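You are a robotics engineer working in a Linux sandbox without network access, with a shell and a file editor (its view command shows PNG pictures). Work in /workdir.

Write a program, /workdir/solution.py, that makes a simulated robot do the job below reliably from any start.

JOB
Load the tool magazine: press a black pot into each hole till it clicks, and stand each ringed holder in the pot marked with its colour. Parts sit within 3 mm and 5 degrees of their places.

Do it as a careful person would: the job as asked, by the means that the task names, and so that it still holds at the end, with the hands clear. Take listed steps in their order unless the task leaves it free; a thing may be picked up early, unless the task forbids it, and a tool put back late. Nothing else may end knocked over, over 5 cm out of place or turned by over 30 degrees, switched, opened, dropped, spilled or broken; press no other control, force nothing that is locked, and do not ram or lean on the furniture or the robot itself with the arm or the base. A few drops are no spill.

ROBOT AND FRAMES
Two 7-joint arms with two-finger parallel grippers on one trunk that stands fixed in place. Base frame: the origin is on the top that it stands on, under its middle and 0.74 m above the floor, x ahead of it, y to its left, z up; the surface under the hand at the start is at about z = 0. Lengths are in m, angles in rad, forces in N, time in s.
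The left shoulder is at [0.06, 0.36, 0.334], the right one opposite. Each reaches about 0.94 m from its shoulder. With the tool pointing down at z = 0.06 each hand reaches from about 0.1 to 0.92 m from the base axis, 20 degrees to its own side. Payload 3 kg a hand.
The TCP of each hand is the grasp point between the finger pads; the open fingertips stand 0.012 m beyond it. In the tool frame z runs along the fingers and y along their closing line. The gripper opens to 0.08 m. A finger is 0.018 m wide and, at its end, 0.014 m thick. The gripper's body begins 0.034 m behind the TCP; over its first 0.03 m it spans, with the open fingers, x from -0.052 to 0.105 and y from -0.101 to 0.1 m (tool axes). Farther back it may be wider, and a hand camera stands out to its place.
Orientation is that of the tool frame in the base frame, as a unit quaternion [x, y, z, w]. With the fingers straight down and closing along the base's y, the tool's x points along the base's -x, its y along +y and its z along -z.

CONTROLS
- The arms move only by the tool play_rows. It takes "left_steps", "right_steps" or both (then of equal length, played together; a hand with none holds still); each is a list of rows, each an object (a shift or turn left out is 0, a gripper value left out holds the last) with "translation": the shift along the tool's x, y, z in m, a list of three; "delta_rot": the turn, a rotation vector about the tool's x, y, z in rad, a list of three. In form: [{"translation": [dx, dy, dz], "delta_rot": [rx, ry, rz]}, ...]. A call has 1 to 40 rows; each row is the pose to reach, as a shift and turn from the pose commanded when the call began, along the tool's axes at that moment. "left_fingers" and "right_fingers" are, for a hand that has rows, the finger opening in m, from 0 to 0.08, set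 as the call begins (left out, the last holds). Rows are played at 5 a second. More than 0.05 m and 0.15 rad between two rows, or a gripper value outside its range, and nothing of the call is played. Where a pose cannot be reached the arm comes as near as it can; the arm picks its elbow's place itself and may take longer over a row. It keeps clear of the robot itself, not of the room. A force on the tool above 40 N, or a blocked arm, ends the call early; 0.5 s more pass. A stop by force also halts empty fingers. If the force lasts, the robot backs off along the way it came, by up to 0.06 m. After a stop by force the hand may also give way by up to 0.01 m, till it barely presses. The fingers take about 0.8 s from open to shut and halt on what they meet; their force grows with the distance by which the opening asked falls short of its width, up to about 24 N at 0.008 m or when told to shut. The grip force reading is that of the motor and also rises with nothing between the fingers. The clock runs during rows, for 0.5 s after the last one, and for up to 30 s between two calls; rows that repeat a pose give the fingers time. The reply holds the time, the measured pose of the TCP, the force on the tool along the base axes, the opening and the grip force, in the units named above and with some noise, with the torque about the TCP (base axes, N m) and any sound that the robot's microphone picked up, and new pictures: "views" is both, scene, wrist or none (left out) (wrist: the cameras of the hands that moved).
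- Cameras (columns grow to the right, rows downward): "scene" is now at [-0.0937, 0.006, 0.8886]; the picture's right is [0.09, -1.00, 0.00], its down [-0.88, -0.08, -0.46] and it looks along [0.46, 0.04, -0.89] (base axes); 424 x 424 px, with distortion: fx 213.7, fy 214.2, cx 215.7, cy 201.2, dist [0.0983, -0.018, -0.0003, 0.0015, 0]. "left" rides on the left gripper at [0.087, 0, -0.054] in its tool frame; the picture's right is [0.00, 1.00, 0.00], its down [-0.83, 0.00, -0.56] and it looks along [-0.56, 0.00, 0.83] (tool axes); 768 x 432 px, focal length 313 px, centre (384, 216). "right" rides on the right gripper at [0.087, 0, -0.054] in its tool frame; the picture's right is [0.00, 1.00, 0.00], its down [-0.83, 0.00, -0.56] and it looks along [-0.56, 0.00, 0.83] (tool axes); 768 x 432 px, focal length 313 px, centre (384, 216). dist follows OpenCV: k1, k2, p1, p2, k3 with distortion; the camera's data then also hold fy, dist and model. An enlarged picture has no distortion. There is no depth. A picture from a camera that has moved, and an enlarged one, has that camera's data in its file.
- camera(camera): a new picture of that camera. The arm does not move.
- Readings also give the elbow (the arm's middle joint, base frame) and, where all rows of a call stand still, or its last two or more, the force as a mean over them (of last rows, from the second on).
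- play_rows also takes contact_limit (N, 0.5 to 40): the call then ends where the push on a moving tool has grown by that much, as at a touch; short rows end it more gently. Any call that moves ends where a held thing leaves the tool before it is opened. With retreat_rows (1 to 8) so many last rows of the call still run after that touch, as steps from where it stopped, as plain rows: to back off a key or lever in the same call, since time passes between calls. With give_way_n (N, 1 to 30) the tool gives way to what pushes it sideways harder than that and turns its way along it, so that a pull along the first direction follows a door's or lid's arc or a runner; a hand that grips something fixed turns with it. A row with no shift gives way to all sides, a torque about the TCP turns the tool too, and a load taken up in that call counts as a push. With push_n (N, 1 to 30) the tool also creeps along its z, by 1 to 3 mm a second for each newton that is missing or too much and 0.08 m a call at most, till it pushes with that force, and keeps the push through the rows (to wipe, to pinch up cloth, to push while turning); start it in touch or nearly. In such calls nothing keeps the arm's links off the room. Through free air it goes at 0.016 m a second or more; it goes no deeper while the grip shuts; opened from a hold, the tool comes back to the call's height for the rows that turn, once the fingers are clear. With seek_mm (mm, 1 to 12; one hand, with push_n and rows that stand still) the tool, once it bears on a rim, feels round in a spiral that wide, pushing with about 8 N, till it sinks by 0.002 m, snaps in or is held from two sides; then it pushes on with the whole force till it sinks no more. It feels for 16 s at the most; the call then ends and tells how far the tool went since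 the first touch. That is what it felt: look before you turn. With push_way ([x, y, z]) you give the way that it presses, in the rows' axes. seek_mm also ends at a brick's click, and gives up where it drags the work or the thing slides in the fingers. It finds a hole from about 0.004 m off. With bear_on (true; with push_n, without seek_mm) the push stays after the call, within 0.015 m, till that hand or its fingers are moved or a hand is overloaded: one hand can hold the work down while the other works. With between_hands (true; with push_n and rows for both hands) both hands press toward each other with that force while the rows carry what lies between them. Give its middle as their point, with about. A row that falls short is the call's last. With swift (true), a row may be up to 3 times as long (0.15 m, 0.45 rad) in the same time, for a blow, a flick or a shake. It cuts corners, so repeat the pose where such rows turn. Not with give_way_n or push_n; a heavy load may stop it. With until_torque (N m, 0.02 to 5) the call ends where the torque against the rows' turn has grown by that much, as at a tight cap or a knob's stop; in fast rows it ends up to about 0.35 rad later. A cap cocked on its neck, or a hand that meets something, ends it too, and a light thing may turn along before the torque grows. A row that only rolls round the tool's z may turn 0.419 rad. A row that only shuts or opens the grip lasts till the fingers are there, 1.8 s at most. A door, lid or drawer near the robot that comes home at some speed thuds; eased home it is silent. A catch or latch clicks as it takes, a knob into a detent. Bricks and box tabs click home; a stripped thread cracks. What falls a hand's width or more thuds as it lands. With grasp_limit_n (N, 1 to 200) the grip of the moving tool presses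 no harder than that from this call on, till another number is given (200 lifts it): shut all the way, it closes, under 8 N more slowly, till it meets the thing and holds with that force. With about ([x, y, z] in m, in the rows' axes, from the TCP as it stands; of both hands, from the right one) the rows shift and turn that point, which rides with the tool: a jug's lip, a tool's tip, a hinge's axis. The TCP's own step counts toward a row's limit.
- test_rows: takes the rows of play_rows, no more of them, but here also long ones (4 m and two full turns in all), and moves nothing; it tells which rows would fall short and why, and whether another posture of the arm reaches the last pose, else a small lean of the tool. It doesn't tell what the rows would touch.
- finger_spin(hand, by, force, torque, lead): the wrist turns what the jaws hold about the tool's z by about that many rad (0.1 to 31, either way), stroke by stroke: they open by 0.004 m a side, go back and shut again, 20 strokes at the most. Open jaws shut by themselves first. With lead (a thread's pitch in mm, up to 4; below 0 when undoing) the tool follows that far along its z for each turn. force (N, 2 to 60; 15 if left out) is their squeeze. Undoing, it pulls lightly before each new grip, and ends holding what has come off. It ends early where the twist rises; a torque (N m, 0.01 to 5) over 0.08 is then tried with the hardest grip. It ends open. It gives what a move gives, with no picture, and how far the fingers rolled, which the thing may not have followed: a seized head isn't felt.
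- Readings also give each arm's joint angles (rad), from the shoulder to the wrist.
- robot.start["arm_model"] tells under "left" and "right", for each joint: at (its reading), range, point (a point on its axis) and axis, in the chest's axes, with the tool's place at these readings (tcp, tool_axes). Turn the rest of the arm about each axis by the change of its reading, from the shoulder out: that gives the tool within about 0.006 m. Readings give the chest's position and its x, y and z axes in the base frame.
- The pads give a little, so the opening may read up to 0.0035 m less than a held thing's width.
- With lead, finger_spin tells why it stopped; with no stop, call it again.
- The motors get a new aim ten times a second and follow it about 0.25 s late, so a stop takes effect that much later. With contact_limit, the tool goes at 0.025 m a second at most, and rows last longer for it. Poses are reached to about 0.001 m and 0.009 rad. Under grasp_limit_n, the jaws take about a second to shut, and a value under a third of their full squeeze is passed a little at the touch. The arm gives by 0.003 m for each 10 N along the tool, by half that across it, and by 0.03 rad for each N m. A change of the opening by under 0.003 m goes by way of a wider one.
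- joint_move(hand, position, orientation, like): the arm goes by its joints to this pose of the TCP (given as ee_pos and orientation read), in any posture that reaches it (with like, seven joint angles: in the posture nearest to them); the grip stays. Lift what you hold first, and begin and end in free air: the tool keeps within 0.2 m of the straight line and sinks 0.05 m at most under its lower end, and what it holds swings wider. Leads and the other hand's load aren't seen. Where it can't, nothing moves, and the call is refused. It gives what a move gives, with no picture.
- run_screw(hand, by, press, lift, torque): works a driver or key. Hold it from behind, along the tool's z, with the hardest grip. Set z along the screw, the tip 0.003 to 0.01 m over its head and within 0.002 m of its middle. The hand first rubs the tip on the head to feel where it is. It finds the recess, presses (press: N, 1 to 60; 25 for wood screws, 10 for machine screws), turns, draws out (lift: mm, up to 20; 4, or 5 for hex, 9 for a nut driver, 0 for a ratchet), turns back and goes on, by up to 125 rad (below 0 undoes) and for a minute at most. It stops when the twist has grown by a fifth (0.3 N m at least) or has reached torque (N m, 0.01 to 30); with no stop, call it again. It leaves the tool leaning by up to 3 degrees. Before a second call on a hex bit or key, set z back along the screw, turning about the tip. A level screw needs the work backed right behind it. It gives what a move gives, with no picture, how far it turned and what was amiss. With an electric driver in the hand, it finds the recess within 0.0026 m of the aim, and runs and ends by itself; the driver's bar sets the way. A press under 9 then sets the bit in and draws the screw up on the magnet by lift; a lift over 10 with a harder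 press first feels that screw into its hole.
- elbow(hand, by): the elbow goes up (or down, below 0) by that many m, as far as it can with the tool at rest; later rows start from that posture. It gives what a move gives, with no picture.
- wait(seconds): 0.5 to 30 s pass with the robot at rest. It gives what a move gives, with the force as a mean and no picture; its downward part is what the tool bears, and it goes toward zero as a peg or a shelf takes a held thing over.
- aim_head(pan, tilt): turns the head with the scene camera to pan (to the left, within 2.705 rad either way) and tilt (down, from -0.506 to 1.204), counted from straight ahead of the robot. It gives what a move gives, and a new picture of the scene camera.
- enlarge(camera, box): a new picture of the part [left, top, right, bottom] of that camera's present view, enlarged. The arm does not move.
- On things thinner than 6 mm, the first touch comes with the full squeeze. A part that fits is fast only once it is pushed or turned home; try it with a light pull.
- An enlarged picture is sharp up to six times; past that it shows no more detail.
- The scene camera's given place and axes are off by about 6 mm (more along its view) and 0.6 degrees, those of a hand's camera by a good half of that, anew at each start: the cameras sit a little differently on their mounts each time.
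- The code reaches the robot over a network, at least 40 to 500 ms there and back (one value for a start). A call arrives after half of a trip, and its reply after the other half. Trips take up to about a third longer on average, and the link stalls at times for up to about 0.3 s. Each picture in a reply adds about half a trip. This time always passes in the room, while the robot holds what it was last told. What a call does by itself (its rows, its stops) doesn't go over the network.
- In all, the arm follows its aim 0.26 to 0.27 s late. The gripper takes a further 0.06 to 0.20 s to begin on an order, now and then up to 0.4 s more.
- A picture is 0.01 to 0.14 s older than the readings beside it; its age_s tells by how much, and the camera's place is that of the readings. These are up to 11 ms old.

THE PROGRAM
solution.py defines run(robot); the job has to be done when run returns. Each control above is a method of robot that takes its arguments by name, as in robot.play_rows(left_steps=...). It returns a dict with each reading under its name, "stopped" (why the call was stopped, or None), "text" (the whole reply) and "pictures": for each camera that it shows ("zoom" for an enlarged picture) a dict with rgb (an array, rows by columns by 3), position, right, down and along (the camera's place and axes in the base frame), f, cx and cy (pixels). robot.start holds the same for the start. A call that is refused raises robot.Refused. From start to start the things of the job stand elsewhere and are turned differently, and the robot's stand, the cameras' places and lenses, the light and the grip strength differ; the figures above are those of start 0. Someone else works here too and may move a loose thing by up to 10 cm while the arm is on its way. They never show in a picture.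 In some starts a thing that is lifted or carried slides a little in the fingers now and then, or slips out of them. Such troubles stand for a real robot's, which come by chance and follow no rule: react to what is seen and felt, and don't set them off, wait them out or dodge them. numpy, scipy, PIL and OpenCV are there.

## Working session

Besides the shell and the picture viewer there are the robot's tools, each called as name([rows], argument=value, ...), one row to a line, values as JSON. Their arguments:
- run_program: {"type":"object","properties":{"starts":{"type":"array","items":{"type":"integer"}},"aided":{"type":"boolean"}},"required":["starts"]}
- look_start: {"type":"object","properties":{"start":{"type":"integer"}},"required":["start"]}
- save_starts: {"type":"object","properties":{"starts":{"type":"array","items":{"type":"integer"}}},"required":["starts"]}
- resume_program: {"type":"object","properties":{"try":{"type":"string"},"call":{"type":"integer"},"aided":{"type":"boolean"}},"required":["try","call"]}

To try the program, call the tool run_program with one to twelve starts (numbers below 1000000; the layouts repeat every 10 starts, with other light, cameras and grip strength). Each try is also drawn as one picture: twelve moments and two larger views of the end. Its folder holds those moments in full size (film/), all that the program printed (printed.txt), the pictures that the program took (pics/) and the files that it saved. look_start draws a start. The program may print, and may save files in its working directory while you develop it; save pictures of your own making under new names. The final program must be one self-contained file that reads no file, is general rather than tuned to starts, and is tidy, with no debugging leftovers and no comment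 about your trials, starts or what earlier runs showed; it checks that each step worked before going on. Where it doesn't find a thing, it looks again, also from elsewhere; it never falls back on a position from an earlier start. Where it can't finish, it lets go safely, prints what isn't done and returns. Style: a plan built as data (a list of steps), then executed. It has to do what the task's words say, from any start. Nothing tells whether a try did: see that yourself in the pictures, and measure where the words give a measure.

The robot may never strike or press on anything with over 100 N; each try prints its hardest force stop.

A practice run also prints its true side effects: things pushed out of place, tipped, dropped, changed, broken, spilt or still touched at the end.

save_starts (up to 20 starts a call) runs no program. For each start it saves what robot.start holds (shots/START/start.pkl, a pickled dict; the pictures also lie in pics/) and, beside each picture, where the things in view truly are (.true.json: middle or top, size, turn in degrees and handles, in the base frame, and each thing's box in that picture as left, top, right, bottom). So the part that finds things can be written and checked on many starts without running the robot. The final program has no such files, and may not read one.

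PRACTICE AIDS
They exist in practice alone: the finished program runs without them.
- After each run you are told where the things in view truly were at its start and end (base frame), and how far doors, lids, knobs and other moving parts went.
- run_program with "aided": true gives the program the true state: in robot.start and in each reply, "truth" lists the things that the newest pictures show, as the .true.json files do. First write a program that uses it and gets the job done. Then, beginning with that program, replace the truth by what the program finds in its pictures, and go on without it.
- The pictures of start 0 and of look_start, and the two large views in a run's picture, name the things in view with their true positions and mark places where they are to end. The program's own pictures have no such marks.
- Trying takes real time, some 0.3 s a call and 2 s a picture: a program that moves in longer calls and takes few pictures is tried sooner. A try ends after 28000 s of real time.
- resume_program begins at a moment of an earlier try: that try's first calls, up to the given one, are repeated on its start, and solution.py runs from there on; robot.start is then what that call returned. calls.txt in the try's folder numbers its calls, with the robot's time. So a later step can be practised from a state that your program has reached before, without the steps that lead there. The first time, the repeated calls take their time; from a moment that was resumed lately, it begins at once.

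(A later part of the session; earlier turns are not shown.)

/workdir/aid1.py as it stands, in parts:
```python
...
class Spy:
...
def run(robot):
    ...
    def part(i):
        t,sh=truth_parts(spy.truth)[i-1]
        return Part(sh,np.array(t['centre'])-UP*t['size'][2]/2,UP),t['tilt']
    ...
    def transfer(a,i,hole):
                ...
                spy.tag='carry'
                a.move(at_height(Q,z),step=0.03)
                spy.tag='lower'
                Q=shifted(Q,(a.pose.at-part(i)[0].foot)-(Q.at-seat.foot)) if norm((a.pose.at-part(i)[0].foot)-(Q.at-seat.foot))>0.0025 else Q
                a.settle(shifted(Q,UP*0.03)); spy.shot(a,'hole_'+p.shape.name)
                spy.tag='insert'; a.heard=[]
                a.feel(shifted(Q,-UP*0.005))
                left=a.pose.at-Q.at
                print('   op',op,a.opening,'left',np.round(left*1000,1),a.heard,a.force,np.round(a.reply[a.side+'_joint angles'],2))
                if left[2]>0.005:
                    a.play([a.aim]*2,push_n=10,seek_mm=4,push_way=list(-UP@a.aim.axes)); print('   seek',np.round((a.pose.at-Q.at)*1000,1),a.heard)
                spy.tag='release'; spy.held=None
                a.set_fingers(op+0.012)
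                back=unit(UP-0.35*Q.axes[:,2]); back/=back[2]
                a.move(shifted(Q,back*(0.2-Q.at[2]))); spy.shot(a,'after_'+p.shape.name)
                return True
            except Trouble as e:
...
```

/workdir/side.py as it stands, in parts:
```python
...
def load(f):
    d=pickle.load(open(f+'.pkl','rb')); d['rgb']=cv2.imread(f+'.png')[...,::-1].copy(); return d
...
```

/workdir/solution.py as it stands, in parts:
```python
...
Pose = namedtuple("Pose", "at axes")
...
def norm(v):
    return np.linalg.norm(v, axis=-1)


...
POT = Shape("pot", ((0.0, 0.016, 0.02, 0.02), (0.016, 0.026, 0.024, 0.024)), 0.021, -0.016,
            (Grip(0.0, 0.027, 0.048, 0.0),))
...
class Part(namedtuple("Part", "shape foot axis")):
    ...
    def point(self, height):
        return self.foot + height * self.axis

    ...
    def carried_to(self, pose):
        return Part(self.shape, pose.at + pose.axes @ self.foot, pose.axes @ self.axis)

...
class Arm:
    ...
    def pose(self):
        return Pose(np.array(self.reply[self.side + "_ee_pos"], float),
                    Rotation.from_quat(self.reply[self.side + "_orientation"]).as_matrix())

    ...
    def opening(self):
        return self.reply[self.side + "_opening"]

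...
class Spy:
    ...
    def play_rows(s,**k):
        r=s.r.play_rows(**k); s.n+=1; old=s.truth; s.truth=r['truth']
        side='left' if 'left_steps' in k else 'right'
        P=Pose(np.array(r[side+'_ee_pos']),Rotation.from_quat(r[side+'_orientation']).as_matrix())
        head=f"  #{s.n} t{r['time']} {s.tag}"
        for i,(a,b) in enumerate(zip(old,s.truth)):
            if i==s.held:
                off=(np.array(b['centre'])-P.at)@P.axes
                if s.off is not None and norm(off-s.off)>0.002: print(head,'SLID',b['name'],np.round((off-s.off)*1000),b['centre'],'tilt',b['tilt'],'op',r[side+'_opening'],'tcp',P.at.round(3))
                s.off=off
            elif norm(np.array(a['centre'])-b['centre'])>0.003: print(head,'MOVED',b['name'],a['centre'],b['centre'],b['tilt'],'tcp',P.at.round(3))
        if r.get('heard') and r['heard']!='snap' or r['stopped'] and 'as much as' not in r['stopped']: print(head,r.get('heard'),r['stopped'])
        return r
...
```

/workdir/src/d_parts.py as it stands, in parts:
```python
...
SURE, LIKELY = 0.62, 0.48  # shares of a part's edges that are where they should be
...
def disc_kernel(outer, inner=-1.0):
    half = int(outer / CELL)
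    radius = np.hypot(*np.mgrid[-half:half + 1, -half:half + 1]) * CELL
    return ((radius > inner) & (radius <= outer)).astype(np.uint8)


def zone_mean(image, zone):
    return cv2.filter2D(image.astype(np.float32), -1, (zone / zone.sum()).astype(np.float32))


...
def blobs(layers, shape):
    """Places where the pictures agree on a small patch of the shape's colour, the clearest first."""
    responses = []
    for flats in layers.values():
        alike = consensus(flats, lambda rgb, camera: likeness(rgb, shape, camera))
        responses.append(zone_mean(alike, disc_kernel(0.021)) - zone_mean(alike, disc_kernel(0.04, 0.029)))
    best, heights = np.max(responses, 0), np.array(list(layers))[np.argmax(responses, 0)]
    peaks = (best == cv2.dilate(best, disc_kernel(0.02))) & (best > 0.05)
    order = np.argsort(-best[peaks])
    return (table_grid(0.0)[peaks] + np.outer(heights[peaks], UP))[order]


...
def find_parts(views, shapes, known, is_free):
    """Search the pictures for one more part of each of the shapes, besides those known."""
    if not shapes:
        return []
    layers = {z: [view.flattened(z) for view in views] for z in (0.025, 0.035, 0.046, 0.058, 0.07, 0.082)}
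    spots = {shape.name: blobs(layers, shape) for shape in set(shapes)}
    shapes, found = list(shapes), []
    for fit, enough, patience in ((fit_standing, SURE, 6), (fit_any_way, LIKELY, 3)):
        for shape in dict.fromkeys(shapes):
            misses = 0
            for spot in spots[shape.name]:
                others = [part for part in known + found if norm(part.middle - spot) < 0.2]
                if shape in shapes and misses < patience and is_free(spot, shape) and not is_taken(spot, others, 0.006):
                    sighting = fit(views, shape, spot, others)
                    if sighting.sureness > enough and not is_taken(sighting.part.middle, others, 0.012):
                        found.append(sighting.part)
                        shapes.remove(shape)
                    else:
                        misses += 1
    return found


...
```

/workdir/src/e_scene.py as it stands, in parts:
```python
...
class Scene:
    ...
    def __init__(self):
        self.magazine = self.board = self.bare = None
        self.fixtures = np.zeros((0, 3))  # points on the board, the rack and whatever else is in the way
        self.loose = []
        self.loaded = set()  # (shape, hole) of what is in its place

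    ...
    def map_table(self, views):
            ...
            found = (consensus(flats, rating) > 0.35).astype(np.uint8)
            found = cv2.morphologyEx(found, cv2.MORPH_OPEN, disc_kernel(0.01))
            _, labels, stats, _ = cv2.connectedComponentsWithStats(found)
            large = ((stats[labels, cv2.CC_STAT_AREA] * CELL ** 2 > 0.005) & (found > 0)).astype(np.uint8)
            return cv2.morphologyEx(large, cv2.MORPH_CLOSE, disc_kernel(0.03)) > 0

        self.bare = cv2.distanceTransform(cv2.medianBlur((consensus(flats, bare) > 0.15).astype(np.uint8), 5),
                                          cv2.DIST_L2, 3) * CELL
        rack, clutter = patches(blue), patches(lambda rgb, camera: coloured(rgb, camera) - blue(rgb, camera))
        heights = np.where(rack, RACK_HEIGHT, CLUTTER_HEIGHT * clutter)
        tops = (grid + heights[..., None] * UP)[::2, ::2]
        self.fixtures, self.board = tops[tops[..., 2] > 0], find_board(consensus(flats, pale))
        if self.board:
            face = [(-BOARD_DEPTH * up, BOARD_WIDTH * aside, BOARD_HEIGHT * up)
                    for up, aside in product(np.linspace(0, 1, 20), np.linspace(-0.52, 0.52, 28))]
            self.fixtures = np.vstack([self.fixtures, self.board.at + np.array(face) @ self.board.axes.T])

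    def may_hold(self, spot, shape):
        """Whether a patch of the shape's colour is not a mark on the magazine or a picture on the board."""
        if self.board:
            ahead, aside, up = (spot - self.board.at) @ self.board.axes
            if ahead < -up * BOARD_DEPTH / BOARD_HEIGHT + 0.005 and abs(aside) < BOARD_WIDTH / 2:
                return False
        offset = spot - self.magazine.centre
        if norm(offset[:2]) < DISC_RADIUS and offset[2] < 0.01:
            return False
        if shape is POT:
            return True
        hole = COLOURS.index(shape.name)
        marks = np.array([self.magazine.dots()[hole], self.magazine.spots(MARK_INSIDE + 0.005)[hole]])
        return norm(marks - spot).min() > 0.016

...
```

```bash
            chosen.append(spots[norm(spots - near).argmin()])
            spots = spots[norm(spots - chosen[-1]) > 0.06]
        return chosen

    def refit_magazine(self, views, also=()):
        """Measure the magazine where it was last seen; tells whether it is still there."""
        magazine, agree, in_sight = fit_magazine(views, self.magazine, [*self.parts(), *also])
        if agree < 0.3 * in_sight - 3:
            return False
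        if agree > 25:
            self.magazine = magazine._replace(centre=np.r_[magazine.centre[:2], DISC_TOP])
        return True

    def update(self, views, held):
        """Bring the loose parts up to date with the pictures; gives the shapes that are still missing."""
        if not self.refit_magazine(views):
            self.magazine = next(filter(None, map(spot_magazine, reversed(views))), self.magazine)
            self.refit_magazine(views)
        sightings = [fit_part(views, part, 0.003, others=self.neighbours(part)) for part in self.loose]
        self.loose = [part if seen < 50 else now for part, (now, sureness, seen) in zip(self.loose, sightings)
                      if seen < 50 or sureness > LIKELY]
        self.loose += find_parts(views, self.missing(held), self.parts(), self.may_hold)
        self.loose = [squared(part) for part in self.loose]
        return self.missing(held)

    def missing(self, held):
        wanted = Counter([POT] * len(COLOURS) + list(HOLDERS.values()))
        return list((wanted - Counter(part.shape for part in self.parts() + held)).elements())


def squared(part):
    """A part that seems to stand is taken to stand quite upright."""
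    return resting(part.shape, part.middle, UP) if part.tilt < 0.1 else part

E
cat > src/f_plan.py <<'E'

# ---------------------------------------------------------------------------- planning moves

LOOK_HEIGHT = 0.2  # of the hand, when it looks at a part and when it travels empty
CARRY_HEIGHT = 0.072  # of a carried part's lowest point, where nothing is in its way
HOVER = 0.034  # of a part over its place, before it is set in
FINGER_ROOM = 0.016  # how much wider than a part the fingers open
LEAST_GAP, GOOD_GAP = 0.003, 0.015

# way_out: the direction in which the hand comes and goes.
Stance = namedtuple("Stance", "pose way_out heading cost")
# hole: None on the table; onward: the grips, one of which must be possible there to get the part further.
Place = namedtuple("Place", "part hole onward")


def held_with(shape, grip):
    """The part in the tool frame."""
    axis = np.array([np.sin(grip.lean), 0.0, -np.cos(grip.lean)])
    return Part(shape, PAD_AHEAD * UP - grip.height * axis, axis)


def pose_holding(load, part, like):
    """The tool's pose that puts its load where the part is, turned as little as possible from these axes."""
    axes = turn(swing(like @ load.axis, part.axis)) @ like
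    return Pose(part.foot - axes @ load.foot, axes)


def backed_off(pose, way_out):
    return shifted(pose, way_out * max(LOOK_HEIGHT - pose.at[2], 0) / way_out[2])


def stances(arm, load, part, opening, points):
    """All ways for the open hand to come to the part, hold it like this load and leave."""
    first = pose_holding(load, part, TOOL_DOWN).axes
    poses = [pose_holding(load, part, spin @ first) for spin in turn(np.outer(around(36), part.axis))]
    ways = [unit(part.axis * max(part.axis[2], 0) - 0.35 * pose.axes[:, 2]) for pose in poses]
    options = [(pose, way, GOOD_GAP) for pose, way in zip(poses, ways) if way[2] > 0.6]
    if part.tilt < 0.1 and load.axis[2] < -0.9:
        points = points[points[:, 2] > poses[0].at[2] - 0.0135]
    for stage in (lambda pose, way: pose, backed_off, lambda pose, way: shifted(pose, CARRY_HEIGHT * UP),
                  *(lambda pose, way, out=out: shifted(pose, out * way) for out in (0.015, 0.035, 0.06, 0.09))):
        if options:
            gaps = arm.gaps([stage(pose, way) for pose, way, _ in options], opening, points)
            options = [(pose, way, min(gap, least)) for (pose, way, least), gap in zip(options, gaps) if gap > LEAST_GAP]
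    return [Stance(pose, way, arm.attitude(pose)[2], GOOD_GAP / gap - 1 + 3 * abs(pose.axes[2, 1]))
            for pose, way, gap in options]


def grip_stances(arm, part, grip, points):
    return stances(arm, held_with(part.shape, grip), part, grip.width + FINGER_ROOM, points)


def places(scene, arm, part, hole, points):
    """Where a part may be put, the best first: its seat, or else somewhere to take it up in a better grip."""
    shape, seat = part.shape, scene.magazine.seated(part.shape, hole)
    yield Place(seat, hole, None)
    final = [grip for grip in shape.grips if seats_with(held_with(shape, grip)) and grip_stances(arm, seat, grip, points)]
    for other in range(len(COLOURS)) if final and shape is not POT else ():
        spare = scene.magazine.seated(shape, other)
        others = [it for it in scene.parts() if it.shape is not POT]
        if other != hole and (POT, other) in scene.loaded and not is_taken(spare.middle, others, 0.025):
            yield Place(spare, other, final)
    for spot in scene.free_spots(arm, part.middle, 0.04) if final else ():
        yield Place(Part(shape, spot, UP), None, final)
    righting = [grip for grip in shape.grips if 0.7 < grip.lean < 1.3 and grip.cost < AWKWARD]
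    for spot in scene.free_spots(arm, part.middle, 0.075) if final and part.tilt > 0.5 else ():
        for heading in around(4) + arm.bearing(spot):
            yield Place(resting(shape, spot, unit(level(heading) - UP * (0.17 if shape is POT else 0))), None, righting)


def seats_with(load):
    """Whether the fingers are far enough up a part for it to go home."""
    fingertips = np.array([[-0.009, 0, 0.012], [0.009, 0, 0.012]])
    return load.axis[2] < -0.1 and ((fingertips - load.foot) @ load.axis).min() > load.shape.sections[0][1] + 0.001


def deliveries(scene, arm, part, hole, loads, points):
    """The best place that the part can be put in as one of the loads, and the stances there for each load."""
    for place in places(scene, arm, part, hole, points):
        options = [stances(arm, load, place.part, width + FINGER_ROOM, points)
                   if place.hole is None or seats_with(load) else [] for load, width in loads]
        if any(options) and (place.onward is None or any(grip_stances(arm, place.part, grip, points) for grip in place.onward)):
            return place, options
    return None, []


def plan_pick(scene, arm, part, hole, dearest):
    """The best grip and stance for taking up a part that is to go into the hole, or None."""
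    points = scene.obstacles(without=part)
    picks = {grip: grip_stances(arm, part, grip, points) for grip in part.shape.grips if grip.cost < dearest}
    grips = [grip for grip in picks if picks[grip]]
    if not grips:
        return None
    _, puts = deliveries(scene, arm, part, hole, [(held_with(part.shape, grip), grip.width) for grip in grips], points)
    heading = arm.attitude(arm.aim)[2]
    options = [(grip.cost + pick.cost + put.cost + 0.4 * abs(put.heading - pick.heading) + 0.1 * abs(pick.heading - heading),
                grip, pick) for grip, choices in zip(grips, puts) for pick, put in product(picks[grip], choices)]
    return min(options, key=lambda option: option[0])[1:] if options else None


def plan_lift(scene, part):
    """The shortest sideways shift after which the part can be lifted past what overhangs it."""
    points = np.vstack([scene.magazine.skin(), *(other.skin() for other in scene.neighbours(part))])
    points = points[norm((points - part.middle)[:, :2]) < 0.15]
    if part.foot[2] < DISC_UNDERSIDE - 0.004 and len(points):
        for length, heading in [(0, 0.0), *product((0.015, 0.03, 0.05), around(12))]:
            slide = length * level(heading) + 0.001 * UP
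            way = [slide / 2, *(slide + rise * UP for rise in np.arange(0, CARRY_HEIGHT, 0.006))]
            if min(part.distance(points - shift).min() for shift in way) > -0.003:
                return slide
    return np.zeros(3)


def plan_route(arm, goal, opening, points):
    """The shortest of some routes to the goal that stays in reach and clear of everything."""
    start, routes = arm.aim, []
    lowest = max(start.at[2], goal.at[2])
    for z in (lowest, *(z for z in (lowest + 0.03, lowest + 0.07, lowest + 0.115, 0.3) if lowest < z <= 0.3)):
        first, last = at_height(start, z), at_height(goal, z)
        line = arm.between([first, last], 0.02)
        middle, aside = line[len(line) // 2], unit(np.cross(UP, last.at - first.at))
        home = np.array([0.52, 0.22 * arm.outward, z])
        detours = [[], *([shifted(middle, by * aside)] for by in (-0.06, 0.06, -0.13, 0.13)),
                   *([Pose(at, start.axes), Pose(at, goal.axes)] for at in (middle.at, first.at, last.at, home))]
        for detour in detours:
            route = [start, first, *detour, last, goal]
            length = norm(np.diff(stacked(route)[0], axis=0)).sum()
            routes.append((length + 0.03 * len(detour) + 2 * z, route))
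    routes.sort(key=lambda option: option[0])
    for margin, (_, route) in product((0.012, 0.004), routes):
        gaps = arm.gaps([start, *arm.between(route, 0.015, 0.1)], opening, points, arm.load)
        easing = 0.001 * (np.arange(len(gaps)) - 2)
        wanted = np.minimum(margin, np.minimum(max(gaps[0], 0.002) + easing, gaps[-1] + easing[::-1]))
        coming_into_reach = np.cumprod(gaps == -1) * (easing < 0.003) > 0
        if gaps[-1] > 0 and ((gaps >= wanted) | coming_into_reach).all():
            return [pose for before, pose in zip(route, route[1:-1]) if differs(pose, before) and differs(pose, goal)] + [goal]
    raise Trouble(f"there is no clear way for the {arm.side} arm")


def differs(pose, other, by=0.001, turned=0.01):
    return norm(pose.at - other.at) > by or norm(turn_of(pose.axes @ other.axes.T)) > turned

E
cat > src/g_job.py <<'E'

# ---------------------------------------------------------------------------- the job

# (x, y toward the arm's own side, lean) of the hand for pictures of its half of the table
SURVEY = ((0.40, 0.47, CAMERA_LEAN), (0.65, 0.47, 0.3), (0.65, 0.14, 0.3), (0.46, 0.20, CAMERA_LEAN))
WIDER_SURVEY = ((0.52, 0.02, CAMERA_LEAN), (0.56, 0.34, CAMERA_LEAN), (0.54, 0.56, CAMERA_LEAN),
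                (0.30, 0.56, 0.75), (0.34, 0.36, 0.75))
# (heading, lean, distance) of the hand for pictures of the magazine
ROUND_THE_MAGAZINE = ((0.0, 0.55, 0.33), (-0.9, 0.0, 0.3), (1.3, 0.3, 0.3), (2.6, 0.0, 0.3))
TRIES = 8

Step = namedtuple("Step", "words shape hole side")


class Blocked(Trouble):
    """A step cannot be begun as things are; it may be possible after another."""


class Job:
    """Carries out a plan."""

    def __init__(self, robot, plan):
        self.robot, self.plan, self.scene = robot, plan, Scene()
        self.arms = {side: Arm(robot, side) for side in ("left", "right")}
        self.overviews = {}
        self.tries = Counter()
        self.surveys = 0

    # ---- getting about

    def travel(self, arm, goal, fingers=None):
        opening = arm.opening if fingers is None else max(fingers, arm.opening)
        route = plan_route(arm, goal, opening, self.scene.obstacles())
        arm.way_out = UP
        arm.move(*route, fingers=fingers, step=0.03 if arm.load else 0.045)

    def rise(self, arm):
        """Back out from among the things, as far as the arm reaches."""
        if arm.aim.at[2] < LOOK_HEIGHT - 0.01:
            way = arm.between([arm.aim, backed_off(arm.aim, UP if arm.load else arm.way_out)], 0.01)
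            reached = np.flatnonzero(arm.solve(way)[0])
            arm.move(way[reached[-1] if len(reached) else -1], step=0.025)

    def park(self, arm):
        rest = Pose(np.array([0.42, 0.55 * arm.outward, 0.33]), tool_axes(0, 0.3))
        if differs(arm.aim, rest, 0.02, 0.1):
            self.rise(arm)
            self.travel(arm, rest)

    def other(self, arm):
        return next(other for other in self.arms.values() if other is not arm)

    # ---- looking about

    def pictures(self, arm, poses):
        self.park(self.other(arm))
        self.rise(arm)
        views = []
        for pose, gap in zip(poses, arm.gaps(poses, 0.08, self.scene.obstacles(), arm.load)):
            if gap > GOOD_GAP:
                self.travel(arm, pose, None if arm.load else 0.08)
                views.append(arm.look())
                if arm.load:
                    views[-1].hide(arm.load.carried_to(arm.pose))
        return views

    def table_pictures(self, arm, spots):
        """Pictures from above, each time from somewhat different places."""
        self.surveys += 1
        shift = 0.02 * level(2.4 * self.surveys) + [0, 0.05, 0]
        return self.pictures(arm, [Pose(shift + [x, y * arm.outward, 0.31], tool_axes(0, lean)) for x, y, lean in spots])

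    def magazine_pictures(self, arm):
        poses = []
        for heading, lean, distance in ROUND_THE_MAGAZINE:
            axes = tool_axes(-arm.outward * heading, lean)
            poses.append(Pose(self.scene.magazine.centre - axes @ (CAMERA_AT + distance * CAMERA_ALONG), axes))
        return self.pictures(arm, poses)

    def calibrate(self, arm):
        """Find the magazine, and learn from it how the arm's camera sits and shows colours."""
        for spots in (SURVEY, SURVEY + WIDER_SURVEY, SURVEY + WIDER_SURVEY):
            overview = self.overviews[arm.side] = self.table_pictures(arm, spots)
            self.scene.magazine = next(filter(None, map(spot_magazine, reversed(overview))), self.scene.magazine)
            close = self.magazine_pictures(arm) if self.scene.magazine else []
            spotted = [(view, magazine) for view in close if (magazine := spot_magazine(view))]
            if len(spotted) > 1:
                learn_paints(*zip(*spotted))
                self.scene.magazine, agree, in_sight = fit_magazine(close + overview, spotted[0][1], calibrate=True)
                if agree > 0.7 * in_sight:
                    return
        raise Trouble("the magazine was not found")

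    def survey(self, arm):
        """Look for all loose parts, from more and more places while one is missing."""
        views, held = [], [it.load for it in self.arms.values() if it.load]
        for who, spots in product((arm, self.other(arm)), (SURVEY, WIDER_SURVEY)):
            new = self.table_pictures(who, spots)
            if spots is SURVEY:
                self.overviews[who.side] = new
                self.scene.map_table(sum(self.overviews.values(), []))
            views += new if spots is SURVEY else new + self.magazine_pictures(who)
            if not self.scene.update(views, held) or held:
                break

    def check_surroundings(self, view, target):
        """Make sure that the loose parts in a picture have not been moved."""
        for part in self.scene.loose:
            if part is not target and norm(part.middle - view.at) < 0.38:
                sighting = fit_part([view], part, 0.005, others=self.scene.neighbours(part))
                if sighting.seen > 45 and sighting.sureness < 0.4:
                    raise Trouble(f"a {part.shape.name} part is no longer where it was")

    def measure(self, part, views):
        """Measure a loose part anew."""
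        scene = self.scene
        sighting = fit_part(views, part, (0.004, 0.004, 0.003), others=scene.neighbours(part))
        latest = fit_part(views[-1:], sighting.part, 0.002, 0.02, scene.neighbours(part))
        scene.loose = [other for other in scene.loose if other is not part]
        if sighting.sureness < 0.42 or latest.sureness < 0.33:
            raise Trouble(f"the {part.shape.name} part is no longer where it was")
        scene.loose.append(squared(sighting.part))
        return scene.loose[-1]

    def measure_load(self, arm):
        """See how the part sits in the fingers; gives the picture."""
        if arm.opening < 0.004:
            raise Trouble(f"the {arm.load.shape.name} part is not in the fingers")
        view, expected = arm.look(), arm.load.carried_to(arm.pose)
        sighting = fit_part([view], expected, 0.002, 0.02)
        if sighting.sureness < SURE:
            pivot = arm.pose.axes[:, 1]
            guesses = [arm.load.carried_to(Pose(arm.pose.at - drop * UP, turn(angle * pivot) @ arm.pose.axes))
                       for drop, angle in product((0, 0.008), (0, -0.25, 0.25))]
            rough = best_of(fit_part([view], guess, 0.005, 0.1) for guess in guesses)
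            slid = fit_part([view], rough.part, 0.003, 0.04)
            sighting = slid if slid.sureness > sighting.sureness + 0.08 else sighting
        if sighting.sureness > 0.33:
            arm.load = sighting.part.seen_from(arm.pose)
        return view

    # ---- handling a part

    def choose(self, step, dearest):
        """Which arm takes which part, and how."""
        seat, own = self.scene.magazine.seated(step.shape, step.hole), self.arms[step.side]
        parts = sorted((part for part in self.scene.loose if part.shape is step.shape), key=lambda it: norm(it.foot - seat.foot))
        for arm, part in product((own, self.other(own))[:1 + (dearest > AWKWARD)], parts):
            if pick := plan_pick(self.scene, arm, part, step.hole, dearest):
                return arm, part, *pick
        raise Blocked("there is no room for the hand" if parts else "its part was not found")

    def pick(self, step, dearest):
        """Take up a part for the step; gives the arm that holds it."""
        arm, planned, grip, stance = self.choose(step, dearest)
        load = held_with(step.shape, grip)
        self.park(self.other(arm))
        self.travel(arm, backed_off(stance.pose, stance.way_out), grip.width + FINGER_ROOM)
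        arm.way_out, part, views = stance.way_out, planned, [arm.look()]
        if self.tries[step] < 2:
            self.check_surroundings(views[0], part)
        for out in (0.06, 0.008, 0.0):
            part = self.measure(part, views)
            pose = pose_holding(load, part, stance.pose.axes)
            if differs(pose, stance.pose, 0.007, 0.07):
                raise Trouble(f"the {part.shape.name} part is not quite where it was thought to be")
            if out > 0.02:
                arm.move(shifted(pose, out * stance.way_out), step=0.03)
            elif arm.feel(shifted(pose, out * stance.way_out), 4.0, 0.005) and norm(arm.pose.at - pose.at) > 0.003:
                raise Trouble("the hand touched something on its way to the part")
            if out:
                views.append(arm.look())
        arm.set_fingers(0.0)
        if not grip.width - 0.007 < arm.opening < grip.width + 0.004:
            arm.set_fingers(grip.width + FINGER_ROOM)
            raise Trouble(f"the fingers did not close on the {part.shape.name} part")
        self.scene.loose.pop()
        held = part.seen_from(arm.pose)
        arm.load = held._replace(foot=held.foot * (1, 0, 1), axis=unit(held.axis * (1, 0, 1)))
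        freed = shifted(arm.aim, plan_lift(self.scene, part))
        arm.move(freed, shifted(freed, UP * max(CARRY_HEIGHT - part.skin()[:, 2].min(), HOVER)), step=0.02)
        self.measure_load(arm)
        return arm

    def line_up(self, arm, place):
        """Hold the load exactly over its place; gives the pose in which it would be there."""
        for _ in range(4):
            view, goal = self.measure_load(arm), place.part
            if place.hole is not None:
                if not self.scene.refit_magazine([view], [arm.load.carried_to(arm.pose)]):
                    raise Trouble("the magazine is no longer where it was")
                goal = self.scene.magazine.seated(goal.shape, place.hole)
            pose = pose_holding(arm.load, goal, arm.pose.axes)
            over = shifted(pose, HOVER * UP)
            if differs(over, arm.pose, 0.015, 0.1):
                raise Trouble(f"the {goal.shape.name} part has shifted in the fingers")
            close = not differs(over, arm.pose, 0.003, 0.03)
            arm.settle(over)
            if close:
                return pose
        raise Trouble("the part could not be lined up")

    def set_in(self, arm, place, pose):
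        """Lower the load by feel until it is home; a pot is pressed till it clicks."""
        def clicked():
            return [sound for sound in arm.heard if sound in ("snap", "pop")][-1:] == ["snap"]

        def short():
            return arm.pose.at[2] - pose.at[2] > (0.006 if clicked() or place.hole is None else 0.004)

        must_click, arm.heard = place.part.shape is POT and place.hole is not None, []
        arm.feel(shifted(pose, -0.006 * UP), 5.0 if must_click else 3.5)
        if short() and place.hole is not None:
            arm.play([arm.aim] * 2, push_n=10, seek_mm=4, push_way=(-UP @ arm.aim.axes).tolist())
            arm.aim = arm.pose
        if must_click and not clicked() and not short():
            arm.feel(shifted(arm.aim, -0.008 * UP), 10.0, 0.001)
        if short() or (must_click and not clicked()):
            raise Trouble(f"the {place.part.shape.name} part did not go home")

    def let_go(self, arm):
        if arm.force[2] > 3:
            arm.play([shifted(arm.aim, UP * (arm.force[2] - 2) * 0.0003)])
        part, arm.load = arm.load.carried_to(arm.pose), None
        self.scene.loose.append(part)
        arm.set_fingers(arm.opening + FINGER_ROOM - 0.002)
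        self.rise(arm)
        return part

    def put(self, arm, step):
        """Put the load in its seat, or else where it can be taken up better."""
        scene, carried = self.scene, arm.load.carried_to(arm.pose)
        place, options = deliveries(scene, arm, carried, step.hole, [(arm.load, arm.opening)], scene.obstacles())
        if not place:
            raise Trouble("there is no room to put the part down")
        heading = arm.attitude(arm.aim)[2]
        stance = min(options[0], key=lambda it: it.cost + 0.4 * abs(it.heading - heading))
        self.travel(arm, shifted(stance.pose, HOVER * UP))
        self.set_in(arm, place, self.line_up(arm, place))
        arm.way_out, arm.heard = stance.way_out, []
        part = self.let_go(arm)
        part = self.measure(part, [arm.look()])
        if place.hole == step.hole:
            if "pop" in arm.heard or not is_seated(part, scene.magazine.seated(step.shape, step.hole)):
                raise Trouble(f"the {step.shape.name} part did not stay in its place")
            scene.loose.pop()
            scene.loaded.add((step.shape, step.hole))

    # ---- the plan

    def is_done(self, step):
        return (step.shape, step.hole) in self.scene.loaded

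    def attempt(self, step, dearest):
        """Work at a step until it is done, is blocked or has been tried too often."""
        while not self.is_done(step) and self.tries[step] < TRIES:
            try:
                arm = next((arm for arm in self.arms.values() if arm.load), None) or self.pick(step, dearest)
                self.put(arm, step)
            except Blocked as reason:
                print(f"Putting off: {step.words} ({reason}).")
                return
            except Trouble as trouble:
                print(f"Trying again: {step.words} ({trouble}).")
                self.recover()
            self.tries[step] += 1
        self.empty_hands()

    def recover(self):
        """Get clear, let things come to rest and see where they are now."""
        arm = min(self.arms.values(), key=lambda it: it.aim.at[2])
        for _ in range(3):
            try:
                arm.play([arm.aim] * 5)
                if arm.load and arm.opening < 0.004:
                    arm.load = None
                return self.survey(arm)
            except Trouble as trouble:
                print(f"Looking again ({trouble}).")
        raise Trouble(f"the {arm.side} arm cannot get clear")

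    def empty_hands(self):
        for arm in self.arms.values():
            if arm.load:
                arm.feel(shifted(arm.aim, -UP * arm.load.carried_to(arm.pose).skin()[:, 2].min()), 3.5)
                self.let_go(arm)

    def inspect(self):
        """Look at the loaded magazine from all sides; what is not in its place counts as loose again."""
        scene = self.scene
        views = self.magazine_pictures(self.arms["left"])
        scene.refit_magazine(views)
        for shape, hole in [it for it in scene.loaded if it[0] is not POT]:
            seat = scene.magazine.seated(shape, hole)
            sighting = fit_part(views, seat, 0.005, 0.08, scene.neighbours(seat))
            if sighting.sureness < 0.42 or not is_seated(sighting.part, seat):
                scene.loaded.remove((shape, hole))
                scene.loose.append(sighting.part)

    def open_steps(self):
        return [step for step in self.plan if not self.is_done(step) and self.tries[step] < TRIES
                and (step.shape is POT or (POT, step.hole) in self.scene.loaded)]

    def advance(self):
        """Do the first step of the plan that can be done; tells whether there was one."""
        for dearest in (AWKWARD, np.inf):
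            for step in self.open_steps():
                self.attempt(step, dearest)
                if self.is_done(step):
                    return True
            if self.open_steps() and dearest == AWKWARD:
                self.survey(self.arms[self.open_steps()[0].side])
        return False

    def execute(self):
        for arm in self.arms.values():
            self.calibrate(arm)
        overviews = sum(self.overviews.values(), [])
        self.scene.map_table(overviews)
        if self.scene.update(overviews, []):
            self.survey(self.arms["right"])
        for _ in range(3):
            while self.advance():
                pass
            before = len(self.scene.loaded)
            self.inspect()
            if len(self.scene.loaded) == before:
                break

    def finish(self):
        self.empty_hands()
        for arm in self.arms.values():
            self.park(arm)


def is_seated(part, seat):
    offset = part.middle - seat.middle
    return norm(offset[:2]) < 0.003 and abs(offset[2]) < 0.005 and part.tilt < np.radians(5)


def build_plan():
    pots = [Step(f"press a pot into the {colour} hole till it clicks", POT, hole, "right")
            for hole, colour in enumerate(COLOURS)]
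    holders = [Step(f"stand the {colour}-ringed holder in its pot", HOLDERS[colour], hole, "left")
               for hole, colour in enumerate(COLOURS)]
    return pots + holders


def run(robot):
    plan = build_plan()
    job = Job(robot, plan)
    for stage in (job.execute, job.finish):
        try:
            stage()
        except Trouble as trouble:
            print(f"Stopping: {trouble}.")
    undone = [step.words for step in plan if not job.is_done(step)]
    print("Not done: " + "; ".join(undone) + "." if undone else "The magazine is loaded.")
E
cat > t5.py <<'E'
from dv import *
ims=[]
class R: start=pickle.load(open('shots/1/start.pkl','rb'))
for run in sorted(glob.glob('runs/009*')):
    t0=time.time(); V=views_of(run,'survey'); S=Scene(); S.magazine=V[0].mag
    S.map_table(V); t1=time.time(); miss=S.update(V,[])
    print(run,[m.name for m in miss],S.board and (S.board.at.round(3),turn_of(S.board.axes)[2].round(2)),len(S.fixtures),round(t1-t0,1),round(time.time()-t1,1))
    im=np.zeros(S.bare.shape+(3,),np.uint8); im[...,1]=np.clip(S.bare*1500+60*(S.bare>0),0,255)
    for pts,col in((S.obstacles(),(200,200,200)),(S.fixtures,(0,200,255)),(S.fixtures[S.fixtures[:,2]==.022],(255,100,0))):
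        ij=np.round((pts[:,:2]-[.08,-.7])/CELL).astype(int).clip(0,[194,374]); im[ij[:,0],ij[:,1]]=col
    ims.append(im); pickle.dump((tuple(S.magazine),tuple(S.board),S.bare,S.fixtures,[(p.shape.name,p.foot,p.axis) for p in S.loose]),open(run+'/scene.pk','wb'))
sheet(ims,4)
E
python3 t5.py
```

```text
runs/009_start10 [] (array([0.252, 0.06 , 0.   ]), np.float64(0.0)) 1873 0.4 2.7
runs/009_start11 [] (array([0.264, 0.084, 0.   ]), np.float64(0.03)) 1794 0.4 2.5
runs/009_start12 [] (array([0.292, 0.1  , 0.   ]), np.float64(0.0)) 1802 0.4 2.4
runs/009_start13 [] (array([0.292, 0.084, 0.   ]), np.float64(-0.03)) 1797 0.4 4.2
runs/009_start14 [] (array([0.26, 0.06, 0.  ]), np.float64(0.0)) 1813 0.4 2.5
runs/009_start15 [] (array([0.264, 0.064, 0.   ]), np.float64(-0.06)) 1809 0.4 2.3
runs/009_start16 ['yellow'] (array([0.28, 0.08, 0.  ]), np.float64(0.09)) 1815 0.4 5.6
runs/009_start17 [] (array([0.292, 0.072, 0.   ]), np.float64(0.21)) 1816 0.4 2.2
runs/009_start18 [] (array([0.272, 0.08 , 0.   ]), np.float64(0.06)) 1802 0.4 2.3
runs/009_start19 [] (array([0.284, 0.064, 0.   ]), np.float64(-0.06)) 1794 0.4 2.3
```

View /workdir/v/m1.png

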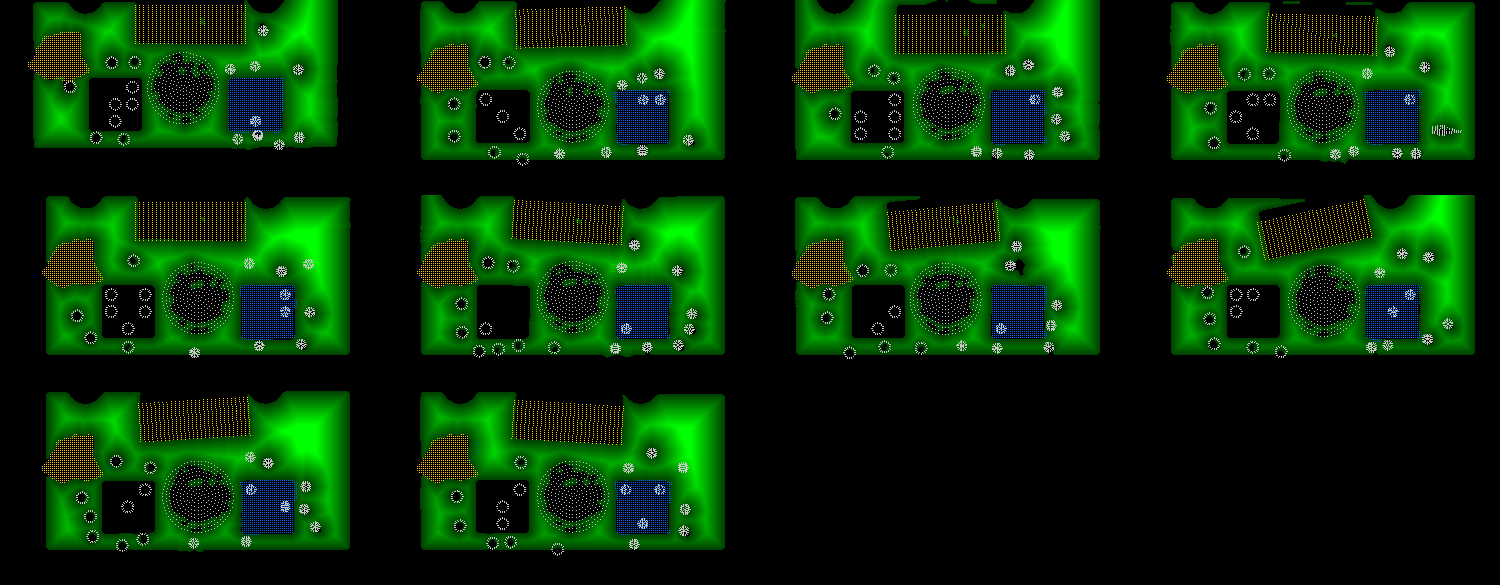

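```bash
cd /workdir && python3 - <<'E'
s=open('/workdir/src/d_parts.py').read()
s=s.replace('''        responses.append(zone_mean(alike, disc_kernel(0.021)) - zone_mean(alike, disc_kernel(0.04, 0.029)))
''','''        response = zone_mean(alike, disc_kernel(0.021)) - zone_mean(alike, disc_kernel(0.04, 0.029))
        goes_on = cv2.dilate(zone_mean(alike, disc_kernel(0.013)), disc_kernel(0.044, 0.038))
        responses.append(response if shape is POT else response * (1 - 0.85 * goes_on))
''').replace("(best > 0.05)","(best > 0.02)").replace("(fit_any_way, LIKELY, 3)","(fit_any_way, 0.56, 6)")
open('/workdir/src/d_parts.py','w').write(s)
s=open('/workdir/src/e_scene.py').read()
s=s.replace('''        rack, clutter = patches''','''        self.edge = cv2.convexHull(grid[self.bare > 0.015][:, :2].astype(np.float32))
        rack, clutter = patches''').replace("self.board = self.bare = None","self.board = None\n        self.bare = self.edge = None  # how much bare table there is round each cell; the table's outline")
s=s.replace('''        """Whether a patch of the shape's colour is not a mark on the magazine or a picture on the board."""
''','''        """Whether a patch of the shape's colour is on the table, and is no mark on the magazine or the board."""
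        if cv2.pointPolygonTest(self.edge, spot[:2], True) < -0.04:
            return False
''')
open('/workdir/src/e_scene.py','w').write(s)
E
cat > hooks.py <<'E'


import pickle, time, builtins
_log=open('log.txt','w')
def print(*a,**k):
    builtins.print(f'#{SPY.n if SPY else 0} t{SPY.t if SPY else 0}',*a,file=_log,flush=True)
    if a and isinstance(a[0],str) and a[0][:1].isupper() and not a[0].isupper(): builtins.print(a[0][-110:])
SPY=None
np.set_printoptions(suppress=True,linewidth=200)
class Spy:
    def __init__(s,r): s.r=r; s.start=r.start; s.Refused=r.Refused; s.truth=r.start.get('truth'); s.n=0; s.t=0; s.off=None; s.job=None
    def nearest(s,part):
        if not s.truth: return None
        T=[(i,t) for i,t in enumerate(s.truth) if part.shape.name in t['name'].replace('-',' ').split()]
        if not T: return None
        i,t=min(T,key=lambda x:norm(part.point(x[1]['size'][2]/2)-x[1]['centre']))
        return i if part.shape is not POT or norm(part.point(.013)-t['centre'])<.03 else None
    def err(s,part):
        i=s.nearest(part)
        if i is None: return ''
        t=s.truth[i]; return f"err {((part.point(t['size'][2]/2)-t['centre'])*1000).round(1)} tilt {np.degrees(part.tilt):.1f}/{t['tilt']}"
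    def play_rows(s,**k):
        side='left' if 'left_steps' in k else 'right'; arm=s.job.arms[side]
        held=s.nearest(arm.load.carried_to(arm.pose)) if arm.load else None
        if held is None: s.off=None
        r=s.r.play_rows(**k); s.n+=1; s.t=r['time']; old=s.truth; s.truth=r.get('truth')
        P=Pose(np.array(r[side+'_ee_pos']),Rotation.from_quat(r[side+'_orientation']).as_matrix())
        if old and len(old)==len(s.truth):
          for i,(a,b) in enumerate(zip(old,s.truth)):
            if i==held:
                off=(np.array(b['centre'])-P.at)@P.axes
                if s.off is not None and norm(off-s.off)>0.002: print('SLID',b['name'],np.round((off-s.off)*1000),b['centre'],'tilt',b['tilt'],'op',r[side+'_opening'],'tcp',P.at.round(3))
                s.off=off
            elif norm(np.array(a['centre'])-b['centre'])>0.003: print('MOVED',b['name'],a['centre'],b['centre'],b['tilt'],'tcp',P.at.round(3))
        if r.get('heard') or r['stopped'] or 'push_n' in k: print('   ',r.get('heard'),(r['stopped'] or '')[:60],'seek'*('push_n' in k),'F',r[side+'_force'],'tcp',P.at.round(4))
        return r
    def camera(s,camera):
        r=s.r.camera(camera=camera); s.n+=1; arm=s.job.arms[camera]
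        d=dict(r['pictures'][camera]); d['truth']=r.get('truth'); d['pose']=tuple(arm.pose); d['opening']=arm.opening; d['side']=camera
        d['held']=arm.load and (arm.load.shape.name,arm.load.foot,arm.load.axis); c=arm.camera; d['cam']=(c.mount,c.paints,c.dim_white)
        S=s.job.scene; d['mag']=S.magazine and tuple(S.magazine); d['loose']=[(p.shape.name,p.foot,p.axis) for p in S.loose]; d['loaded']=[(a.name,b) for a,b in S.loaded]
        cv2.imwrite(f'{s.n:04d}.png',d.pop('rgb')[...,::-1]); pickle.dump(d,open(f'{s.n:04d}.pkl','wb'))
        return r
def _wrap(cls,name,after):
    f=getattr(cls,name)
    def g(self,*a,**k):
        t=time.time(); r=f(self,*a,**k); after(self,r,a,time.time()-t); return r
    setattr(cls,name,g)
_last=[]
_fit=fit_part
def fit_part(*a,**k):
    r=_fit(*a,**k); _last[:]=(_last+[round(float(r.sureness),2)])[-2:]; return r
_wrap(Job,'__init__',lambda j,r,a,t: setattr(SPY,'job',j))
_wrap(Job,'choose',lambda j,r,a,t: print('CHOOSE',a[0].shape.name,a[0].hole,r[0].side,r[1].foot.round(3),'tilt',round(np.degrees(r[1].tilt)),'lean',round(np.degrees(r[2].lean)),'h',round(r[2].height,3),'head',round(r[3].heading,2),'cost',round(r[3].cost,1),f'{t:.1f}s'))
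_wrap(Job,'measure',lambda j,r,a,t: print('   measure',r.foot.round(4),_last,SPY.err(r)))
_wrap(Job,'measure_load',lambda j,r,a,t: print('   load',(a[0].load.foot*1000).round(1),a[0].load.axis.round(3),_last[-1],'op',a[0].opening,SPY.err(a[0].load.carried_to(a[0].pose))))
_wrap(Job,'line_up',lambda j,r,a,t: print('   lined',a[1].hole,a[1].part.foot.round(3),'tcp',r.at.round(4),'off',((a[0].pose.at-r.at)*1000).round(1),'q',np.round(a[0].reply[a[0].side+'_joint angles'],2)))
def _dump(s,r,a,t):
    print('UPDATE missing',[x.name for x in r],len(a[0]),'views',f'{t:.1f}s',[(p.shape.name,p.foot.round(3).tolist(),round(np.degrees(p.tilt))) for p in s.loose if p.tilt>0.1 or p.foot[2]>.012])
    pickle.dump((tuple(s.magazine),s.board and tuple(s.board),s.bare,s.edge,s.fixtures,[(p.shape.name,p.foot,p.axis) for p in s.loose],[(a.name,b) for a,b in s.loaded]),open(f'scene{SPY.n:04d}.pk','wb'))
_wrap(Scene,'update',_dump)
_run=run
def run(robot):
    global SPY
    SPY=Spy(robot); _run(SPY)
E
cat > b.sh <<'E'
#!/bin/bash
cd /workdir; cat src/*.py $@ > solution.py; python3 -m py_compile solution.py; python3 -m pyflakes solution.py 2>/dev/null | head; wc -l solution.py
E
chmod +x b.sh; ./b.sh hooks.py; python3 t5.py | grep -c '\[\]'; df -h /workdir | tail -1; du -sh runs
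```

```text
1607 solution.py
10
/dev/vda        252G  2.0G   80G   3% /
490M	runs
```

run_program(starts=[1,2], aided=true)

```text
start 1: the program ran to its end; ended at 6 s after 2 calls; force stops 1, the hardest at 40 N; side effects: none; picture: runs/010_start1/film.png
truly, at the start (base frame, m): tool magazine middle [0.505, 0.09, 0.025], turned 90.0 degrees; red-ringed holder middle [0.68, 0.368, 0.057], turned 138.0 degrees; teal-ringed holder middle [0.694, 0.036, 0.057], turned 155.0 degrees; yellow-ringed holder middle [0.477, 0.37, 0.059], turned 90.0 degrees; purple-ringed holder middle [0.418, 0.288, 0.064], turned 12.0 degrees; green-ringed holder middle [0.39, 0.366, 0.058], turned 111.0 degrees; orange-ringed holder middle [0.477, 0.438, 0.062], turned 90.0 degrees; blue-ringed holder middle [0.373, 0.435, 0.058], turned 109.0 degrees; pink-ringed holder middle [0.688, 0.222, 0.051], turned -130.0 degrees; white-ringed holder middle [0.639, 0.551, 0.05], turned 165.0 degrees; magazine pot middle [0.688, -0.223, 0.013], turned -152.0 degrees; magazine pot middle [0.715, -0.11, 0.013], turned -151.0 degrees; magazine pot middle [0.613, -0.122, 0.018], turned 90.0 degrees; magazine pot middle [0.624, -0.384, 0.013], turned 50.0 degrees; magazine pot middle [0.329, -0.261, 0.013], turned -107.0 degrees; magazine pot middle [0.495, -0.384, 0.013], turned -170.0 degrees
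truly, at the end (base frame, m): tool magazine middle [0.505, 0.09, 0.025], turned 90.0 degrees; red-ringed holder middle [0.68, 0.368, 0.057], turned 138.0 degrees; teal-ringed holder middle [0.694, 0.036, 0.057], turned 155.0 degrees; yellow-ringed holder middle [0.477, 0.37, 0.059], turned 90.0 degrees; purple-ringed holder middle [0.418, 0.288, 0.064], turned 12.0 degrees; green-ringed holder middle [0.39, 0.366, 0.058], turned 111.0 degrees; orange-ringed holder middle [0.477, 0.438, 0.062], turned 90.0 degrees; blue-ringed holder middle [0.373, 0.435, 0.058], turned 109.0 degrees; pink-ringed holder middle [0.688, 0.222, 0.051], turned -130.0 degrees; white-ringed holder middle [0.639, 0.551, 0.05], turned 165.0 degrees; magazine pot middle [0.688, -0.223, 0.013], turned -152.0 degrees; magazine pot middle [0.715, -0.11, 0.013], turned -151.0 degrees; magazine pot middle [0.613, -0.122, 0.018], turned 90.0 degrees; magazine pot middle [0.624, -0.384, 0.013], turned 50.0 degrees; magazine pot middle [0.329, -0.261, 0.013], turned -107.0 degrees; magazine pot middle [0.495, -0.384, 0.013], turned -170.0 degrees
l passed its limit at 40 N (the readings are from after the stop); the commanded pose is now the measured one.
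e-ringed holder in its pot; stand the pink-ringed holder in its pot; stand the white-ringed holder in its pot.

start 2: the program ran to its end; ended at 1037 s after 543 calls; force stops 0; side effects: none; picture: runs/010_start2/film.png
truly, at the start (base frame, m): tool magazine middle [0.495, 0.094, 0.025], turned 88.0 degrees; red-ringed holder middle [0.623, 0.557, 0.057], turned 175.0 degrees; teal-ringed holder middle [0.692, 0.287, 0.057], turned -36.0 degrees; yellow-ringed holder middle [0.338, 0.412, 0.053], turned 140.0 degrees; purple-ringed holder middle [0.556, 0.524, 0.064], turned -25.0 degrees; green-ringed holder middle [0.684, 0.206, 0.058], turned 11.0 degrees; orange-ringed holder middle [0.477, 0.438, 0.062], turned 90.0 degrees; blue-ringed holder middle [0.697, 0.415, 0.058], turned -22.0 degrees; pink-ringed holder middle [0.448, 0.529, 0.051], turned -176.0 degrees; white-ringed holder middle [0.361, 0.34, 0.05], turned 42.0 degrees; magazine pot middle [0.613, -0.258, 0.018], turned 90.0 degrees; magazine pot middle [0.687, -0.149, 0.013], turned -67.0 degrees; magazine pot middle [0.613, -0.122, 0.018], turned 90.0 degrees; magazine pot middle [0.545, -0.258, 0.018], turned 90.0 degrees; magazine pot middle [0.391, -0.125, 0.013], turned -170.0 degrees; magazine pot middle [0.545, -0.122, 0.018], turned 90.0 degrees
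truly, at the end (base frame, m): tool magazine middle [0.495, 0.094, 0.025], turned 88.0 degrees; red-ringed holder middle [0.599, 0.09, 0.091], turned 174.0 degrees; teal-ringed holder middle [0.578, 0.159, 0.091], turned -36.0 degrees; yellow-ringed holder middle [0.517, 0.196, 0.087], turned 140.0 degrees; purple-ringed holder middle [0.446, 0.187, 0.098], turned -25.0 degrees; green-ringed holder middle [0.397, 0.134, 0.092], turned -86.0 degrees; orange-ringed holder middle [0.395, 0.062, 0.09], turned 90.0 degrees; blue-ringed holder middle [0.439, 0.006, 0.092], turned -26.0 degrees; pink-ringed holder middle [0.509, -0.01, 0.085], turned -85.0 degrees; white-ringed holder middle [0.573, 0.024, 0.084], turned 26.0 degrees; magazine pot middle [0.509, -0.01, 0.041], turned 94.0 degrees; magazine pot middle [0.439, 0.005, 0.041], turned -67.0 degrees; magazine pot middle [0.6, 0.09, 0.041], turned 90.0 degrees; magazine pot middle [0.395, 0.062, 0.041], turned 100.0 degrees; magazine pot middle [0.446, 0.187, 0.041], turned -164.0 degrees; magazine pot middle [0.578, 0.158, 0.041], turned 95.0 degrees
UPDATE missing
Trying again: stand the green-ringed holder in its pot (the green part did not go home).
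UPDATE missing
Trying again: stand the pink-ringed holder in its pot (the pink part did not go home).
UPDATE missing
Trying again: stand the pink-ringed holder in its pot (the pink part did not go home).
UPDATE missing
Trying again: stand the pink-ringed holder in its pot (the pink part did not go home).
UPDATE missing
Trying again: stand the pink-ringed holder in its pot (the pink part has shifted in the fingers).
UPDATE missing
Trying again: stand the white-ringed holder in its pot (the white part did not go home).
UPDATE missing
Trying again: stand the white-ringed holder in its pot (the white part did not go home).
Looking again (the white part slipped from the fingers).
UPDATE missing
UPDATE missing
The magazine is loaded.
```

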